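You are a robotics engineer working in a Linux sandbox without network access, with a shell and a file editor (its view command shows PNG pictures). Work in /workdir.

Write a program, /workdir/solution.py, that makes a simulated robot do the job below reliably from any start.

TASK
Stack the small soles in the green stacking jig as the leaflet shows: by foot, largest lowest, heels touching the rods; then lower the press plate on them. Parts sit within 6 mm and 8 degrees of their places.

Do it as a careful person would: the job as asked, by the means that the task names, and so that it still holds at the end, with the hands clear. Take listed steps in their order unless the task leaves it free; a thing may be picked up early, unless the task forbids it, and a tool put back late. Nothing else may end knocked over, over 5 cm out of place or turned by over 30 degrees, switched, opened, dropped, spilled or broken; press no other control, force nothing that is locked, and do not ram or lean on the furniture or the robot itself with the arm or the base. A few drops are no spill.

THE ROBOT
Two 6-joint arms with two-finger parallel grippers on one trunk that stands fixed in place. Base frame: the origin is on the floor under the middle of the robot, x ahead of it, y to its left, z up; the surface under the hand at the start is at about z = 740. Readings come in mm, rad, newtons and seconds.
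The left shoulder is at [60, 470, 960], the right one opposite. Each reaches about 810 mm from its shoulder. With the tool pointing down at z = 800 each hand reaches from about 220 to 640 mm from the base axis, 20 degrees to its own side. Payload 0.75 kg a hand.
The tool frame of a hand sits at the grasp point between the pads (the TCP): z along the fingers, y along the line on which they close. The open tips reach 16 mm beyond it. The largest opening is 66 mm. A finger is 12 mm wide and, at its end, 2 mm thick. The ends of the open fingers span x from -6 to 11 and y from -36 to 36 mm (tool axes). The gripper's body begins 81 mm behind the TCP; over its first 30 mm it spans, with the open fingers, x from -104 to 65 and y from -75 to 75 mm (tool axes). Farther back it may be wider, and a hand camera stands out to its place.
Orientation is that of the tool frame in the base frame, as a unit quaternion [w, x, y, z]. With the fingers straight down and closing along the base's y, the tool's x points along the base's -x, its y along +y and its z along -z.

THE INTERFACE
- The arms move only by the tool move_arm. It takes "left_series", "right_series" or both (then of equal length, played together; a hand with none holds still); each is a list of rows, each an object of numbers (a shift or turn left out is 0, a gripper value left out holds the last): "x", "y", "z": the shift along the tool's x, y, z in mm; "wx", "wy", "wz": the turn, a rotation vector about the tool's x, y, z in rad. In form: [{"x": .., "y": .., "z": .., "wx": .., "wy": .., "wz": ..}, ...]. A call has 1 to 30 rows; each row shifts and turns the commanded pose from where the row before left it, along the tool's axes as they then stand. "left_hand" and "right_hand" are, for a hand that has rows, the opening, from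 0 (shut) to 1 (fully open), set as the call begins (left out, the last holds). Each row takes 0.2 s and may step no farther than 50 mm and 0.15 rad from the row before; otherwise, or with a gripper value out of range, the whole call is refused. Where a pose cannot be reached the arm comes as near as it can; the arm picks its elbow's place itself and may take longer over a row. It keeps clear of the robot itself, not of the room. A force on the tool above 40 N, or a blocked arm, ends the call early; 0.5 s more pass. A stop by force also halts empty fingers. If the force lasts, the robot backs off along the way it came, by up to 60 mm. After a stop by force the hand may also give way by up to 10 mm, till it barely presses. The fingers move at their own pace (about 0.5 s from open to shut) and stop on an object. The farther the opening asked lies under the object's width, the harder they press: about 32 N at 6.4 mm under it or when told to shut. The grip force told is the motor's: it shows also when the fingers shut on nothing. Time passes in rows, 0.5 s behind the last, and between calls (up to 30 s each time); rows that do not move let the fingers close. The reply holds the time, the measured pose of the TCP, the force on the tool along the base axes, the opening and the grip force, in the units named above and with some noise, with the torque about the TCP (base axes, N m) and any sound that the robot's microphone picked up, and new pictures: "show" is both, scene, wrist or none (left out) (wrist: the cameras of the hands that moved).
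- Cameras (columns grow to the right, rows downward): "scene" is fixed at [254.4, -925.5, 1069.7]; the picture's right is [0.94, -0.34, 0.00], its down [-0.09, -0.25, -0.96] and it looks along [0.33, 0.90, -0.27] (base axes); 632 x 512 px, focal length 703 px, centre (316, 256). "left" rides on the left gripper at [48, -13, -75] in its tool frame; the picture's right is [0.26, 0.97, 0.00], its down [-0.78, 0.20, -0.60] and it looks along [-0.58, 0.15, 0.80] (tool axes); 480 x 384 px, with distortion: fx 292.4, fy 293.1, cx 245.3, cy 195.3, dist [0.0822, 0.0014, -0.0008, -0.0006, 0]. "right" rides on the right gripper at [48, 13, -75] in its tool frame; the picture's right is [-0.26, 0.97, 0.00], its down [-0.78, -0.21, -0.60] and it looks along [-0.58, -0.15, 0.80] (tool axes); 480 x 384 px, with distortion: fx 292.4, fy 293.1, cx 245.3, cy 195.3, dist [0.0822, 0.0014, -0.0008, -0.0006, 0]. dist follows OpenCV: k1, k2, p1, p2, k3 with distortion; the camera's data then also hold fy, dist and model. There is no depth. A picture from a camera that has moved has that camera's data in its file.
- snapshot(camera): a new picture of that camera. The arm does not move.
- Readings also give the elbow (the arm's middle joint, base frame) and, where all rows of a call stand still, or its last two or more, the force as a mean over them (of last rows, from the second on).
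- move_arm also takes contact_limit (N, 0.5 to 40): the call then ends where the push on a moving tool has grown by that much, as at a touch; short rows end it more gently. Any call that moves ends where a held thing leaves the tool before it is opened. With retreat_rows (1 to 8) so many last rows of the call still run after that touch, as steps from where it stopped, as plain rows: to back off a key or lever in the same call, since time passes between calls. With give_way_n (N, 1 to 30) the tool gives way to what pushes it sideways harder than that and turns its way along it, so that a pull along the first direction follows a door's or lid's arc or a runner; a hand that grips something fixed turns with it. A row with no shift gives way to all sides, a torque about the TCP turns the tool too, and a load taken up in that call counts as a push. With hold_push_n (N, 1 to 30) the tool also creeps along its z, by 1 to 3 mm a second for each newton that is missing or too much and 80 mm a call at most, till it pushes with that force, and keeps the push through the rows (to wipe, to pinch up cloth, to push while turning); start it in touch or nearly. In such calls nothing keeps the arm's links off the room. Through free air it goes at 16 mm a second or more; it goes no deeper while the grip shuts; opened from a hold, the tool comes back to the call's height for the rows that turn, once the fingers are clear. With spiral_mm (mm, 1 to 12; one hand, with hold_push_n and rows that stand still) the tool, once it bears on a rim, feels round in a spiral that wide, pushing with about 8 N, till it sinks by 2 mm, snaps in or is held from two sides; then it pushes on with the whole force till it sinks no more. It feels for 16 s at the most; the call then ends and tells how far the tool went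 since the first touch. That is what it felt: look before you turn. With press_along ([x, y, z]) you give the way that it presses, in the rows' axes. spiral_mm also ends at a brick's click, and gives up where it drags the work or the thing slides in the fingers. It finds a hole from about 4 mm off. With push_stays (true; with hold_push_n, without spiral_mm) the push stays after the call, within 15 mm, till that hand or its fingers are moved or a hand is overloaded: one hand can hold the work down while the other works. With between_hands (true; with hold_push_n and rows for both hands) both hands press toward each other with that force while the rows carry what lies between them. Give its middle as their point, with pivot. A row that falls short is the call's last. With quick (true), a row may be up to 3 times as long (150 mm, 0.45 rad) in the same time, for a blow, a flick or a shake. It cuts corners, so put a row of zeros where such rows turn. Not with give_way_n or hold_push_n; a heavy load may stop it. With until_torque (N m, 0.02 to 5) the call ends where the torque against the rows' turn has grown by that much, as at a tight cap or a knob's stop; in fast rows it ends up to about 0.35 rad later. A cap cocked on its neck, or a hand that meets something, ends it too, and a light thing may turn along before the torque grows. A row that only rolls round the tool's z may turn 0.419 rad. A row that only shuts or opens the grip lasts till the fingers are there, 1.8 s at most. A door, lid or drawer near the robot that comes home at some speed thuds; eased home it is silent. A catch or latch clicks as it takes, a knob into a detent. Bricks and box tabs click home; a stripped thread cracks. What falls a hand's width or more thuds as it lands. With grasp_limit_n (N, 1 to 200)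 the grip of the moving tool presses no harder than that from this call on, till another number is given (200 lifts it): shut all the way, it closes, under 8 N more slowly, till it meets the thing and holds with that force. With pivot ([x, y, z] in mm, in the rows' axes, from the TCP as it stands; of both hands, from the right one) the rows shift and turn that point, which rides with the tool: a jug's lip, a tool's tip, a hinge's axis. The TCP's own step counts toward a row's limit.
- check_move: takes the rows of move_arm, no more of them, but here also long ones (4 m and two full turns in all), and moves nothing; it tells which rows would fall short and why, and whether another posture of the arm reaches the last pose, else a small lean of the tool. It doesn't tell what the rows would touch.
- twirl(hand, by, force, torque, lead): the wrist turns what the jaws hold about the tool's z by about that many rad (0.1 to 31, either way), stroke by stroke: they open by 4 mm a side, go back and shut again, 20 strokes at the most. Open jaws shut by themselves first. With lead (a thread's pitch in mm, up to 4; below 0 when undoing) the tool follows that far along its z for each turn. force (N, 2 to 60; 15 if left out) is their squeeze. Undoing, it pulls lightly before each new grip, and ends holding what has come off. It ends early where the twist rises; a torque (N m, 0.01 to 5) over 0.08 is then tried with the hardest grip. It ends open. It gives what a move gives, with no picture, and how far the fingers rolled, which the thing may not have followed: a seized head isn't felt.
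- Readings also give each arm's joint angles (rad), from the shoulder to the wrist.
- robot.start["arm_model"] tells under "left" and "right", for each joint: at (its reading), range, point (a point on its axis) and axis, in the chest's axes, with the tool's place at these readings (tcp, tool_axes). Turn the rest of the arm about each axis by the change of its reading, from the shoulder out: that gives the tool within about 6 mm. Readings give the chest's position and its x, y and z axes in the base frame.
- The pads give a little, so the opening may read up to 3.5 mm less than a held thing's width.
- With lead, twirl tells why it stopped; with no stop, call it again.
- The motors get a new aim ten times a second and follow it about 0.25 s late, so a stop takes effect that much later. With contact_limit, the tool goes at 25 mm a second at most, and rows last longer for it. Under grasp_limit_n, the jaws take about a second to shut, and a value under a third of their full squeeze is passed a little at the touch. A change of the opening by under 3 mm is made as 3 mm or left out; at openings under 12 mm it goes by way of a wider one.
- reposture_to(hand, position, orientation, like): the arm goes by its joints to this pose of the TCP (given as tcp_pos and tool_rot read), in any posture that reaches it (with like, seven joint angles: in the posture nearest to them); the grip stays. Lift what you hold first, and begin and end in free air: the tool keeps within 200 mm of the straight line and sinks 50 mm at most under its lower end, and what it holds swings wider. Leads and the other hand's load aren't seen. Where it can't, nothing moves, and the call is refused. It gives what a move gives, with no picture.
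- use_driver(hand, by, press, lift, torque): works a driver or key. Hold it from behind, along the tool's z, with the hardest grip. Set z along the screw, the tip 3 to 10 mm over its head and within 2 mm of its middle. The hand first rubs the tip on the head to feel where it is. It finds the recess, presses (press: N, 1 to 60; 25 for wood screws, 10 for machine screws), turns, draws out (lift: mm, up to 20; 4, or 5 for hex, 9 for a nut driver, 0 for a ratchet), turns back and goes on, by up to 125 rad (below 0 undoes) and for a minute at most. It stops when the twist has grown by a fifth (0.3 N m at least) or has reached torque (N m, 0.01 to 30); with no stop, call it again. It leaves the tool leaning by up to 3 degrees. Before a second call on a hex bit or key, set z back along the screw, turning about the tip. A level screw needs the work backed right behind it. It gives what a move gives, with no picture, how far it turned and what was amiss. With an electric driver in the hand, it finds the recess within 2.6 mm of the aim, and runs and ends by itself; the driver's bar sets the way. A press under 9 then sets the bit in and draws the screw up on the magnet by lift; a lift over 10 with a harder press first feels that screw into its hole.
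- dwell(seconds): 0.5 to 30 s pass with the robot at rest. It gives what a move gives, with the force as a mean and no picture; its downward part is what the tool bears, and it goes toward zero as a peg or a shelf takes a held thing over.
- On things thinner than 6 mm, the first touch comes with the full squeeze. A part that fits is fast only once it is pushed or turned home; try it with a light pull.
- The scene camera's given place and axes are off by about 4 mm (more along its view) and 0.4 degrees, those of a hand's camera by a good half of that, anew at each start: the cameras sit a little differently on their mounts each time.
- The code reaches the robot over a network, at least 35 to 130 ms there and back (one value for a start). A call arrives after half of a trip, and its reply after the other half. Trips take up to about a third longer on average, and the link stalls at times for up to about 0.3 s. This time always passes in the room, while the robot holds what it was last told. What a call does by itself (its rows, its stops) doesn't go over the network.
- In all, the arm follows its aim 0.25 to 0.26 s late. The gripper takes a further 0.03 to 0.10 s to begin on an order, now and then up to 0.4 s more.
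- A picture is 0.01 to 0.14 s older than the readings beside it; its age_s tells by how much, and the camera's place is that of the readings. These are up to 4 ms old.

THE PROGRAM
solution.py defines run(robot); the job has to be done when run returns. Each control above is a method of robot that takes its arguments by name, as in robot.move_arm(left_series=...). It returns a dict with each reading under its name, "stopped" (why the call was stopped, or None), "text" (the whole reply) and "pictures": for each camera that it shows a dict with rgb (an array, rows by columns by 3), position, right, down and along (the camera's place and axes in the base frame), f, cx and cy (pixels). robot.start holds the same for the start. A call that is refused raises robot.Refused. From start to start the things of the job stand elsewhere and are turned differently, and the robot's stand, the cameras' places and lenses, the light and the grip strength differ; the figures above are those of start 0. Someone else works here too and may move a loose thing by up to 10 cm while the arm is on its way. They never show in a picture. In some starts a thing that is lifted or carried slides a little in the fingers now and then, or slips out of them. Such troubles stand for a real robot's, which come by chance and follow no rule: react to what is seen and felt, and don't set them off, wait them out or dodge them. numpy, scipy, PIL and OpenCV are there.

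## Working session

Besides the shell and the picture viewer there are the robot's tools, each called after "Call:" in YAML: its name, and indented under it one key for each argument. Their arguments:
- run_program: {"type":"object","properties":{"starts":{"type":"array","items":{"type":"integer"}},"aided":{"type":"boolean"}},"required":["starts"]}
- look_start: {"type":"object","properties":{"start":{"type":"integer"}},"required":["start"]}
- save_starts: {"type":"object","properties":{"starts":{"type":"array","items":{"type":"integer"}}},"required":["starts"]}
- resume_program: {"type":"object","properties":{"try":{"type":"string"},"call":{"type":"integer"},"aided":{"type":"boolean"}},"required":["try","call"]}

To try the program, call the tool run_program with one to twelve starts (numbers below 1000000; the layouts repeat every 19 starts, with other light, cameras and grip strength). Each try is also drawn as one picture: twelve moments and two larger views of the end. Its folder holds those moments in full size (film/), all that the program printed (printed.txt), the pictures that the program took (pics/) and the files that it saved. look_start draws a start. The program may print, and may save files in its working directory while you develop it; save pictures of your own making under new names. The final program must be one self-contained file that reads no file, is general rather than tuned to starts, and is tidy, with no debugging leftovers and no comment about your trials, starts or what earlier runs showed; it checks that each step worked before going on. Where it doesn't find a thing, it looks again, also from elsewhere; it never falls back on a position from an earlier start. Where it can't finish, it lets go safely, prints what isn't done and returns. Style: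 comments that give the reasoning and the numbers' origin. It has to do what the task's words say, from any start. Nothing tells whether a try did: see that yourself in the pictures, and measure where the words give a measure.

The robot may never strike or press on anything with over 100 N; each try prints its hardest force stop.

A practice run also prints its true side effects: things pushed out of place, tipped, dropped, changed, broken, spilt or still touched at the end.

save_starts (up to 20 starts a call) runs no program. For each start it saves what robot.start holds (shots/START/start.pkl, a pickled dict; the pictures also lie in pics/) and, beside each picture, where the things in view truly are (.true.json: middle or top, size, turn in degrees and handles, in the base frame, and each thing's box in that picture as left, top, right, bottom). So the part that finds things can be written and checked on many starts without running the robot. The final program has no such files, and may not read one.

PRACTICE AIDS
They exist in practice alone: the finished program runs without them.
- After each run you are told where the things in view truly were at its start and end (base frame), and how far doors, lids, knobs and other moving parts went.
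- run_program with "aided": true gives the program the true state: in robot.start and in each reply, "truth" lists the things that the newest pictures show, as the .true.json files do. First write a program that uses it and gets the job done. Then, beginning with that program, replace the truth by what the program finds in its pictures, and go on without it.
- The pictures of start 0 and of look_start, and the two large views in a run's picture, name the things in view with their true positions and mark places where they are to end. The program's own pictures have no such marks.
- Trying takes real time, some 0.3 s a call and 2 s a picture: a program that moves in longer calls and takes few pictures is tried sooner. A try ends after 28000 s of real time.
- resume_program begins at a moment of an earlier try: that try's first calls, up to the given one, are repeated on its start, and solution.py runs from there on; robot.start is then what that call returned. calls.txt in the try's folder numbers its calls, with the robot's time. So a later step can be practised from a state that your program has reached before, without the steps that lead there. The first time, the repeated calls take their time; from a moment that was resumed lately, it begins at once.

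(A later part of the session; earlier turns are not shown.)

```bash
cd /workdir && ls src dev runs && wc -l src/*.py && cat src/a_core.py
```

```text
dev:
armdata.pkl
armerr.py
armfit.py
armfit2.py
base.py
cam.py
chain.py
collect1.py
common.py
exp_close.py
exp_close_run.py
exp_fric.py
exp_leaf.py
exp_short.py
fric.py
fric2.py
fric3.py
harness.py
jig0.pkl
jig1.pkl
jig2.pkl
jig3.pkl
jigba.py
jigba2.py
jigba3.py
plantest.py
sheet.py
show.py
solefit.py
sum.py

runs:
002_start8
003_start0
004_start12
004_start7
005_start7
006_start0
006_start7
007_start0
007_start7
008_start0
009_start0
009_start26
010_start14
011_start0
012_start8
013_start8
014_start8
015_start1
015_start8
016_start0
016_start1
016_start10
016_start11

src:
a_core.py
b_jig.py
c_things.py
d_arm.py
e_plan.py
f_job.py
  201 src/a_core.py
   54 src/b_jig.py
  262 src/c_things.py
  237 src/d_arm.py
  182 src/e_plan.py
  304 src/f_job.py
 1240 total
import cv2
import numpy as np
from scipy.interpolate import CubicSpline
from scipy.ndimage import gaussian_filter1d
from scipy.optimize import least_squares

# ---------------------------------------------------------------- poses

DEG = np.pi / 180
X, Y, Z = np.eye(3)


def rot(vector):
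    return cv2.Rodrigues(np.asarray(vector, float))[0]


def rotvec(matrix):
    return cv2.Rodrigues(np.ascontiguousarray(matrix[:3, :3]))[0].ravel()


def pose(rotation=np.eye(3), position=(0, 0, 0)):
    result = np.eye(4)
    result[:3, :3], result[:3, 3] = rotation, position
    return result


def inv(p):
    return pose(p[:3, :3].T, -p[:3, :3].T @ p[:3, 3])


def twist(six):
    """Pose from a rotation vector and a shift."""
    return pose(rot(six[:3]), six[3:])


def untwist(p):
    return np.r_[rotvec(p), p[:3, 3]]


def apply(p, points):
    return points @ p[:3, :3].T + p[:3, 3]


def shifted(p, by):
    return pose(p[:3, :3], p[:3, 3] + by)


def flat_pose(x, y, z, yaw):
    return pose(rot(yaw * Z), (x, y, z))


def yaw_of(p):
    return np.arctan2(p[1, 0], p[0, 0])


def tilt_of(p):
    return np.arccos(np.clip(p[2, 2], -1, 1))


def wrap(angle):
    return (angle + np.pi) % (2 * np.pi) - np.pi


def unit(vectors):
    return vectors / (np.linalg.norm(vectors, axis=-1, keepdims=True) + 1e-9)


def nearest_rotation(matrix):
    u, _, vt = np.linalg.svd(matrix)
    return u @ vt


class Loop:
    """A closed, smooth, anticlockwise curve through knots, sampled evenly."""

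    def __init__(self, knots, count):
        knots = np.array(knots + knots[:1], float)
        spline = CubicSpline(np.arange(len(knots)), knots, bc_type="periodic")
        fine = np.linspace(0, len(knots) - 1, 1000)
        length = np.r_[0, np.cumsum(np.linalg.norm(np.diff(spline(fine), axis=0), axis=1))]
        at = np.interp(np.arange(count) * length[-1] / count, length, fine)
        self.points = np.c_[spline(at), np.zeros(count)]
        self.outward = np.cross(unit(np.c_[spline(at, 1), np.zeros(count)]), Z)


# ---------------------------------------------------------------- pictures


class View:
    """One picture with its lens. `pose` is the camera's pose in the jig's frame."""

    def __init__(self, picture):
        self.rgb = np.asarray(picture["rgb"])
        self.image = self.rgb.astype(np.float32)
        self.focal = np.array([picture["f"], picture.get("fy", picture["f"])])
        self.centre = np.array([picture["cx"], picture["cy"]])
        self.dist = np.array(picture.get("dist", np.zeros(5)), float)
        axes = np.column_stack([picture["right"], picture["down"], picture["along"]])
        self.read = pose(nearest_rotation(axes), picture["position"])
        self.pose = self.read
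        self.usable = np.zeros(self.rgb.shape[:2], bool)
        self.usable[3:-3, 3:-3] = True

    def project(self, points):
        local = (points - self.pose[:3, 3]) @ self.pose[:3, :3]
        depth = np.maximum(local[..., 2], 1e-3)
        x, y = np.clip(local[..., 0] / depth, -9, 9), np.clip(local[..., 1] / depth, -9, 9)
        k1, k2, p1, p2, k3 = self.dist
        r = x * x + y * y
        gain = 1 + r * (k1 + r * (k2 + r * k3))
        bent = np.stack([x * gain + 2 * p1 * x * y + p2 * (r + 2 * x * x),
                         y * gain + 2 * p2 * x * y + p1 * (r + 2 * y * y)], -1)
        return bent * self.focal + self.centre

    def on_plane(self, pixels, height):
        """Where the pixels' rays meet the level plane at that height."""
        matrix = np.r_[np.c_[np.diag(self.focal), self.centre], [Z]]
        plain = cv2.undistortPoints(np.reshape(pixels, (-1, 1, 2)).astype(float), matrix, self.dist)[:, 0]
        rays = np.c_[plain, np.ones(len(plain))] @ self.pose[:3, :3].T
        return self.pose[:3, 3] + rays * ((height - self.pose[2, 3]) / np.minimum(rays[:, 2], -1e-3))[:, None]

    def sample(self, image, pixels):
        pixels = np.clip(pixels, -1e4, 1e4).astype(np.float32)
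        return cv2.remap(image, pixels[..., 0], pixels[..., 1], cv2.INTER_LINEAR)

    def sees(self, pixels):
        rows, columns = self.usable.shape
        at = np.clip(np.round(pixels), 0, (columns - 1, rows - 1)).astype(int)
        return self.usable[at[..., 1], at[..., 0]]

    def hide_fingers(self, tool, opening):
        """A finger is a wedge: 12 by 2 mm at its tip and 52 by 24 mm from 61 mm up."""
        hidden = np.zeros(self.usable.shape, np.uint8)
        for side in (1, -1):
            wedge = np.array([[x * (6 + 20 * up), side * (opening / 2 + y * (2 + 22 * up)), 16 - 61 * up]
                              for up in np.linspace(0, 1, 6) for x in (1, -1) for y in (0, 1)])
            cv2.fillConvexPoly(hidden, cv2.convexHull(np.clip(self.project(apply(tool, wedge)), -3e3, 3e3).astype(np.int32)), 1)
        self.usable &= cv2.dilate(hidden, np.ones((15, 15))) == 0

    def from_above(self, image, corner, size, step):
        """`image` redrawn on the level plane through `corner`; columns run along x, rows along y."""
        x, y = np.meshgrid(np.arange(0, size[0], step), np.arange(0, size[1], step))
        return self.sample(image, self.project(np.stack([x, y, 0 * x], -1) + corner))

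    def trace(self, placed, points, outward, width, score):
        """Looks for a model's edge across each of its points that are in view.

        `score` rates colour profiles that run outward in half units. A unit is a pixel, or
        0.8 mm where that is more: close up, the rounding of an edge is wider than the lens's blur.
        Gives the points, the pixels found, the edge's normals per unit, and the scores.
        """
        world, out = apply(placed, points), outward @ placed[:3, :3].T
        pixels = self.project(world)
        along = unit(self.project(world + 0.5 * np.cross(placed[:3, 2], out)) - pixels)
        size = np.maximum(1, 0.8 * self.focal[0] / np.linalg.norm(world - self.pose[:3, 3], axis=1))[:, None]
        strides = size * np.c_[-along[:, 1], along[:, 0]]
        offsets = np.arange(-width - 3, width + 3.01, 0.5)
        scores = score(self.sample(self.image, pixels[:, None] + offsets[:, None] * strides[:, None]))
        best = np.where(np.abs(offsets) <= width, scores, -np.inf).argmax(1)
        before, top, after = (scores[np.arange(len(best)), best + k] for k in (-1, 0, 1))
        vertex = np.clip((before - after) / (2 * np.minimum(before - 2 * top + after, -1e-6)), -1, 1)
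        found = pixels + (offsets[best] + 0.5 * vertex)[:, None] * strides
        seen = self.sees(pixels) & self.sees(found)
        top = np.where((top >= before) & (top >= after), top, 0)
        return points[seen], found[seen], (strides / size ** 2)[seen], top[seen]


class Fit:
    """The pose at which a model's edges lie best on those in some views.

    `match(view, pose, width)` gives model points, the pixels found for them within `width`,
    the edges' normals and weights (0 where nothing was found). `spread` is the prior's sigma
    (3 turns, 3 shifts) in the frame `pivot`, which is the model's own unless given.
    """

    def __init__(self, match, views, start, spread, widths, pivot=None):
        pivot = start if pivot is None else pivot
        rest = inv(pivot) @ start
        prior = np.diag(1 / np.square(spread))
        nudges = np.diag([1e-4] * 3 + [1e-2] * 3)
        six = np.zeros(6)
        for width in widths:
            found = [match(view, pivot @ twist(six) @ rest, width) for view in views]
            weights = np.concatenate([f[3] for f in found])

            def misses(at):
                placed = pivot @ twist(at) @ rest
                return np.concatenate([((view.project(apply(placed, points)) - pixels) * normals).sum(1)
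                                       for view, (points, pixels, normals, _) in zip(views, found)])

            for _ in range(3):
                miss = misses(six)
                slopes = np.column_stack([(misses(six + n) - miss) / n.sum() for n in nudges])
                robust = weights / (1 + (miss / (0.35 * width)) ** 2) ** 2
                self.information = slopes.T @ (robust[:, None] * slopes)
                six -= np.linalg.solve(self.information + prior, slopes.T @ (robust * miss) + prior @ six)
        self.pose = pivot @ twist(six) @ rest
        self.miss = misses(six)
        self.count = int(np.sum((weights > 0) & (np.abs(self.miss) < 1)))
        self.share = self.count / max(len(weights), 1)
        self.score = np.sum((weights > 0) * np.exp(-(self.miss / 0.4) ** 2))
```

```bash
cd /workdir && cat src/b_jig.py src/c_things.py
```

```text
# ---------------------------------------------------------------- the jig

# The jig's frame: origin in the middle of its top face, x from heels to toes, y to the left.
# Sizes of the jig, the soles and the plate were measured from hand-camera pictures.
JIG_HEIGHT = 754.0            # of the top face above the floor: the 740 mm table and a 14 mm base
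TABLE = -14.0
JIG_HALF = np.array([105.0, 115.0])
STACK_Y = 53.8
ROD_RADIUS, ROD_TOP = 4.0, 98.0
RODS = np.array([[-81.9, y, 0] for y in (72.7, 34.8, -34.8, -72.7)])
# The white line printed round the left stack's place, from the heel on.
PRINTED = Loop([(-87.7, -1.0), (-81.5, -16.6), (-70.8, -24.0), (-58.0, -27.1), (-32.9, -28.3), (-15.4, -28.9),
                (6.9, -32.2), (34.8, -35.2), (59.4, -32.8), (76.8, -26.0), (85.7, -14.9), (87.1, -1.7),
                (83.0, 10.0), (72.9, 22.2), (56.9, 30.8), (33.0, 35.1), (5.5, 33.2), (-12.6, 30.9),
                (-43.4, 28.6), (-60.7, 27.4), (-72.9, 23.6), (-83.1, 15.0)], 120)
MIRROR = np.array([1.0, -1, 1])
LINE_POINTS = np.r_[PRINTED.points + STACK_Y * Y, (PRINTED.points + STACK_Y * Y) * MIRROR]
LINE_OUTWARD = np.r_[PRINTED.outward, PRINTED.outward * MIRROR]


def whiteness(rgb):
    """Green has little red and blue, so the lesser of the two shows the white print best."""
    return np.minimum(rgb[..., 0], rgb[..., 2])


def match_lines(view, jig, width):
    def ridge(rgb):
        return gaussian_filter1d(whiteness(rgb), 1.8, axis=1) - gaussian_filter1d(whiteness(rgb), 6, axis=1)

    *found, height = view.trace(jig, LINE_POINTS, LINE_OUTWARD, width, ridge)
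    return *found, 4.0 * (height > 3)


def spot_jig(view, level, middle, span, yaws):
    """Rough pose of the jig: where the printed lines best cover thin white lines on green."""
    step = 2.0
    white, image = whiteness(view.image), cv2.blur(view.image, (9, 9))
    green = image[..., 1] > 1.2 * np.maximum(image[..., 0], image[..., 2])
    ridge = cv2.GaussianBlur(white, (0, 0), 0.8) - cv2.GaussianBlur(white, (0, 0), 2.5)
    lines = ((ridge > 0.05 * image[..., 1]) & green & view.usable).astype(np.float32)
    corner = np.r_[np.subtract(middle, span) - 130, level]
    plan = view.from_above(cv2.dilate(lines, np.ones((2, 2))), corner, np.multiply(span, 2) + 260, step)
    plan = cv2.GaussianBlur(plan, (0, 0), 1.5) - cv2.GaussianBlur(plan, (0, 0), 6)
    best = (-np.inf, None)
    for yaw in yaws:
        template = np.zeros((130, 130), np.float32)
        cells = np.round(LINE_POINTS @ rot(yaw * Z).T / step + 65).astype(int)
        template[cells[:, 1], cells[:, 0]] = 1
        _, score, _, cell = cv2.minMaxLoc(cv2.matchTemplate(plan, template, cv2.TM_CCORR))
        if score > best[0]:
            best = (score, flat_pose(*(corner[:2] + step * (np.array(cell) + 65)), level, yaw))
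    return best[1]


# ---------------------------------------------------------------- soles and plate

SOLE_HEIGHT = 19.0
RIM = 18.3                    # height at which the rounded rim shows its outer edge
# In the leaflet's order: length, and the dot's log(R/G) and log(B/G) less those of the rubber.
SIZES = {"green": (168.6, (-0.69, -0.25)), "red": (155.4, (0.62, 0.13)),
         "blue": (142.2, (-0.61, 0.50)), "yellow": (129.0, (-0.06, -0.65))}
RUBBER = np.array([0.14, -0.28])
DOT_RADIUS = 12.15
DOWN = np.diag([-1.0, 1, -1])  # fingers down, camera on the -x side, looking toward +x
TIP = 16.0                    # the finger tips' distance beyond the TCP
WIDEST = 66.0


def circle(count):
    angles = 2 * np.pi * np.arange(count) / count
    return np.c_[np.cos(angles), np.sin(angles), np.zeros(count)]


def chroma(image):
    image = image + 4          # keeps the ratios of dark pixels tame
    return np.log(image[..., ::2] / image[..., 1:2])


class Grasp:
    """`tool` is the tool's pose in the thing's frame; `cost` ranks a thing's grasps."""

    def __init__(self, tool, width, cost):
        self.tool, self.width, self.cost = tool, width, cost
        self.opening = min(width + 16, WIDEST)


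class Sole:
    """A sole's frame: origin under its middle, x toward the toe. `foot` is 1 for left, -1 for right."""

    def __init__(self, colour, foot):
        self.name = f"{colour}-dot {'left' if foot > 0 else 'right'} sole"
        self.colour, self.foot, self.level = colour, foot, list(SIZES).index(colour)
        self.length = SIZES[colour][0]
        # All sizes share one shape; the jig's print is that of a 169 mm sole with 3 mm to spare.
        left = (PRINTED.points - 3 * PRINTED.outward + 0.15 * X) * self.length / 169
        mirror = np.array([1, foot, 1])
        self.outline, self.outward = left * mirror, PRINTED.outward * mirror
        self.half = np.r_[np.abs(left[:, :2]).max(0), SOLE_HEIGHT / 2]
        self.edge = self.outline - 0.25 * self.outward + RIM * Z
        self.mark = np.array([0.154 * self.length, 0, 16.4])
        self.body = np.r_[self.outline[::2] + SOLE_HEIGHT * Z, self.outline[::2] + 9 * Z,
                          0.55 * self.outline[::4] + SOLE_HEIGHT * Z]
        heel = CubicSpline(np.arange(41), np.roll(left, 20, 0)[:41])(np.linspace(0, 40, 400))
        touch = least_squares(lambda xy: [np.linalg.norm(heel[:, :2] + xy - rod[:2], axis=1).min() - ROD_RADIUS
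                                          for rod in RODS[:2]], [self.length / 2 - 84, STACK_Y]).x
        self.goal = flat_pose(touch[0], foot * touch[1], self.level * SOLE_HEIGHT, 0)
        self.pose, self.stacked, self.squash = None, False, 1.0
        self.grasps, self.rolls = list(self.waist_grasps()), (0, 3, -3, 6, -6, 9, -9)

    def walls(self, x):
        """The y of the left and of the right wall at that x."""
        sides = (self.outline[sign * self.outline[:, 1] > 0] for sign in (1, -1))
        return [np.interp(x, *side[np.argsort(side[:, 0]), :2].T) for side in sides]

    def pinch(self, held, opening):
        """Whether that opening fits a hold. The soft rubber narrows evenly, by about a third."""
        upper, lower = self.walls(apply(inv(held), 8 * Z)[0])
        self.squash = opening / (upper - lower)
        return 0.55 < self.squash < 1.05

    def waist_grasps(self):
        """Across the waist, where the walls are nearly parallel, with the tips 5 mm above the underside."""
        for share in (-0.13, -0.085, -0.04, -0.2, -0.27):
            x = share * self.length
            upper, lower = self.walls(x)
            for lean in range(-25, 41, 5):
                for turn in (0, np.pi):
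                    rotation = rot(-lean * DEG * Y) @ rot(turn * Z) @ DOWN
                    tips = np.array([x, (upper + lower) / 2, 5 + 6 * abs(np.sin(lean * DEG))])
                    # Looking toward the heel shows the part that has to meet the rods.
                    cost = 25 * abs(share + 0.13) + (lean / 14) ** 2 + (0 if turn else 3)
                    yield Grasp(pose(rotation, tips - TIP * rotation[:, 2]), upper - lower, cost)

    @staticmethod
    def contrast(inner, outer):
        return np.clip((inner - outer) @ [1, -0.75, 0], -5, 25)

    def match(self, view, placed, width):
        """Rim and dot. The rim is redder and brighter than its own wall and than all that can lie behind it."""
        def edges(points, outward, feature, least):
            *found, fall = view.trace(placed, points * (1, self.squash, 1), unit(outward * (self.squash, 1, 1)), width,
                                      lambda rgb: -gaussian_filter1d(feature(rgb), 1.5, axis=1, order=1))
            return *found, 2.0 * (fall > least)

        ring, tint = circle(20), unit(np.array(SIZES[self.colour][1]))
        rim = edges(self.edge, self.outward, lambda rgb: rgb @ (1, -0.5, 0), 0.8)
        dot = edges(self.mark + DOT_RADIUS * ring, ring, lambda rgb: chroma(rgb) @ tint, 0.03)
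        return [np.concatenate(both) for both in zip(rim, dot)]


class Plate:
    """The plate's frame: origin under its middle, the holes toward -x as in the jig."""

    THICK, KNOB_RADIUS, KNOB_TOP, KNOB_BOTTOM = 6.0, 15.5, 33.5, 19.5
    KNOB = np.array([4.0, 0, 0])
    HOLES = np.array([[-27.1, y, 0] for y in (73.1, 35, -35, -73.1)])

    def __init__(self):
        self.name = "press plate"
        self.half = np.array([40, 88, self.THICK / 2])
        self.goal = flat_pose(RODS[0, 0] - self.HOLES[0, 0], 0, len(SIZES) * SOLE_HEIGHT, 0)
        self.pose, self.stacked = None, False
        long, short = np.linspace(-80, 80, 27)[:, None], np.linspace(-32, 32, 11)[:, None]
        sides = [(sign * 40.3 * X + long * Y, sign * X + 0 * long) for sign in (1, -1)]
        sides += [(sign * 88.4 * Y + short * X, sign * Y + 0 * short) for sign in (1, -1)]
        self.outline, self.outward = (np.concatenate(part) for part in zip(*sides))
        self.edge, self.mark = self.outline + self.THICK * Z, self.KNOB + (self.KNOB_TOP - 3) * Z
        face = np.array([[x, y, self.THICK] for x in range(-30, 31, 12) for y in range(-78, 79, 12)])
        self.body = np.r_[self.edge, face,
                          self.KNOB + self.KNOB_RADIUS * circle(12) + self.KNOB_TOP * Z]
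        self.grasps, self.rolls = list(self.knob_grasps()), (0,)

    def pinch(self, _, opening):
        return abs(opening - 2 * self.KNOB_RADIUS) < 6

    def knob_grasps(self):
        """The knob is round, so the fingers may close on it from any side."""
        middle = self.KNOB + (self.KNOB_TOP + self.KNOB_BOTTOM) / 2 * Z
        for turn in range(0, 360, 15):
            for lean in range(-10, 41, 5):
                rotation = rot(turn * DEG * Z) @ rot(lean * DEG * Y) @ DOWN
                # Leaning away from the camera's side makes it look straight down on the plate.
                yield Grasp(pose(rotation, middle), 2 * self.KNOB_RADIUS, ((lean - 15) / 10) ** 2)

    @staticmethod
    def contrast(inner, outer):
        return np.minimum(np.linalg.norm(inner - outer, axis=-1), 50)

    def match(self, view, placed, width):
        """Sides, holes and knob. The metal is brighter or darker than its surroundings as it mirrors."""
        ring, rim = circle(12), circle(24)
        toward = apply(inv(placed), view.pose[:3, 3]) - self.KNOB
        knob = self.KNOB + self.KNOB_RADIUS * rim
        knob[:, 2] = np.where(rim @ toward > self.KNOB_RADIUS, self.KNOB_BOTTOM + 1, self.KNOB_TOP - 1)
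        points = np.concatenate([self.outline] + [hole + 4.7 * ring for hole in self.HOLES]) + self.THICK * Z
        outward = np.concatenate([self.outward] + [ring] * len(self.HOLES))
        *found, step = view.trace(
            placed, np.r_[points, knob], np.r_[outward, rim], width,
            lambda rgb: np.linalg.norm(gaussian_filter1d(rgb, 1.5, axis=1, order=1), axis=2))
        return *found, 2.0 * (step > 2)


def spot_dots(view):
    """Colour and pixel of each blob that has a dot's colour and size and lies on rubber."""
    image = cv2.GaussianBlur(view.image, (0, 0), 1)
    ratios, lit = chroma(image), view.usable & (image.max(2) > 35)
    for colour, (_, tint) in SIZES.items():
        mask = (lit & (np.linalg.norm(ratios - RUBBER - tint, axis=2) < 0.3)).astype(np.uint8)
        _, labels, stats, pixels = cv2.connectedComponentsWithStats(cv2.morphologyEx(mask, cv2.MORPH_CLOSE, np.ones((3, 3))))
        for label in np.flatnonzero(stats[1:, cv2.CC_STAT_AREA] > 40) + 1:
            middle = view.on_plane(pixels[label], 5)[0]
            area = cv2.contourArea(view.project(middle + DOT_RADIUS * circle(16)).astype(np.float32))
            scale = np.sqrt(stats[label, cv2.CC_STAT_AREA] / max(area, 1))
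            if not 0.65 < scale < 2.2:
                continue
            ring = view.project(middle + 1.45 * DOT_RADIUS * max(scale, 1) * circle(24))
            around = np.median(view.sample(ratios, ring[None])[0], axis=0)
            step = np.median(ratios[labels == label], axis=0) - around
            if np.linalg.norm(around - RUBBER) < 0.3 and np.linalg.norm(step - tint) < 0.3:
                yield colour, pixels[label]


def spot_knobs(view):
    """Pixels of the darkest knob-sized discs that lie on something colourless."""
    step, corner = 3.0, np.r_[view.pose[:2, 3] - 450, 28]
    plan = view.from_above(view.image, corner, (900, 900), step)
    radius = step * np.hypot(*np.mgrid[-11:12, -11:12])

    def mean(image, inner, outer):
        kernel = ((radius >= inner) & (radius <= outer)).astype(np.float32)
        return cv2.filter2D(image, -1, kernel / kernel.sum())

    light = np.log(plan.max(2) + 10)
    disc, ring = mean(light, 0, 11), mean(light, 22, 32)
    uneven = np.sqrt(np.maximum(mean(light ** 2, 22, 32) - ring ** 2, 0))
    score = ring - disc - uneven - 2 * mean(np.linalg.norm(chroma(plan), axis=2), 22, 32)
    score[mean(view.from_above(view.usable.astype(np.float32), corner, (900, 900), step), 0, 20) < 0.9] = -9
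    for _ in range(2):
        _, best, _, cell = cv2.minMaxLoc(score)
        if best > -0.3:
            yield view.project(corner + step * np.array([*cell, 0]))
        cv2.circle(score, cell, 12, -9, -1)


# Every heading, level or tilted as when one end or side rests on a board's edge or on another part.
TURNS = np.array([rot(yaw * DEG * Z) @ rot(np.array([roll, pitch, 0]) * DEG) for yaw in range(0, 360, 4)
                  for roll, pitch in ((0, 0), (0, 7), (0, -7), (0, 15), (0, -15), (6, 0), (-6, 0), (14, 0), (-14, 0))])
# Sigmas (3 turns, 3 shifts) of a thing's pose: newly spotted; seen before; seen before and now only
# in part; and in the hand, where the pads fix its roll and its place between them.
SPOTTED = (0.15, 0.15, 0.2, 15, 15, 12)
SEEN_BEFORE = (0.03, 0.03, 0.06, 4, 4, 2)
CLOSE_UP = (0.008, 0.008, 0.06, 4, 4, 0.5)
IN_HAND = (0.035, 0.09, 0.05, 6, 1.5, 4)


def lies_plausibly(thing, placed):
    return tilt_of(placed) < 35 * DEG and apply(placed, thing.outline)[:, 2].min() > TABLE - 7


def search(thing, view, pixel):
    """The best fit of a thing whose mark (dot or knob) shows at that pixel."""
    image = cv2.GaussianBlur(view.image, (0, 0), 1.2)
    sides = [(thing.edge - thing.mark + out * thing.outward)[::3] @ TURNS.transpose(0, 2, 1) for out in (-4, 4)]
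    # It lies on the table or a board or, over the jig, on up to four soles.
    marks = [view.on_plane(pixel, height + thing.mark[2])[0] for height in (-10, 0, 19, 38, 57, 76, 98)]
    marks = marks[:3] + [mark for mark in marks[3:] if np.all(np.abs(mark[:2]) < JIG_HALF + 40)]
    scores = []
    for mark in marks:
        inner, outer = (view.project(side + mark) for side in sides)
        contrast = thing.contrast(view.sample(image, inner), view.sample(image, outer))
        scores.append((contrast * view.sees(inner) * view.sees(outer)).sum(1) * (0.9 + 0.1 * (TURNS[:, 2, 2] == 1)))
    scores, fits = np.array(scores), []
    for _ in range(2):
        level, turn = np.unravel_index(scores.argmax(), scores.shape)
        start = pose(TURNS[turn], marks[level] - TURNS[turn] @ thing.mark)
        fits.append(Fit(thing.match, [view], start, SPOTTED, (7, 5, 3, 2, 2)))
        scores[:, TURNS[:, :, 0] @ TURNS[turn, :, 0] > 0.9] = -np.inf
    return levelled(thing, view, max(fits, key=lambda fit: fit.score * lies_plausibly(thing, fit.pose)))


def refit(thing, view, start, spread):
    """Near the expected pose by preference: in a stack the edges of the sole below lie only a
    few mm off and are often the stronger ones."""
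    near, wide = (Fit(thing.match, [view], start, spread, widths) for widths in ((2.5, 2, 2), (9, 6, 3, 2, 2)))
    return wide if wide.score > 1.15 * near.score else near


def levelled(thing, view, fit):
    """Most things lie level, and one picture tells a tilt poorly, so a level pose is preferred."""
    top = apply(fit.pose, thing.mark[2] * Z)
    start = flat_pose(*top - thing.mark[2] * Z, yaw_of(fit.pose))
    level = refit(thing, view, start, (1e-3, 1e-3, 0.06, 4, 4, 3))
    return level if level.score > 0.9 * fit.score else fit


def find_in_hand(thing, view, held, opening):
    """A thing slides and turns between the pads, in their plane; if it has, the search is widened."""
    def fit_from(start):
        for _ in range(2):
            thing.pinch(start, opening)
            fit = refit(thing, view, view.tool @ start, IN_HAND)
            start = inv(view.tool) @ fit.pose
        return fit

    best = fit_from(held)
    if best.share < 0.85:
        starts = [pose(rot(turn * DEG * Y), (x, 0, z)) @ held
                  for x in range(-30, 31, 6) for z in (-4, 0, 4, 8) for turn in range(-32, 33, 8)]
        scores = []
        for start in starts:
            thing.pinch(start, opening)
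            scores.append(thing.match(view, view.tool @ start, 2.5)[3].sum())
        best = max([best] + [fit_from(starts[k]) for k in np.argsort(scores)[-6:]], key=lambda fit: fit.score)
    return best
```

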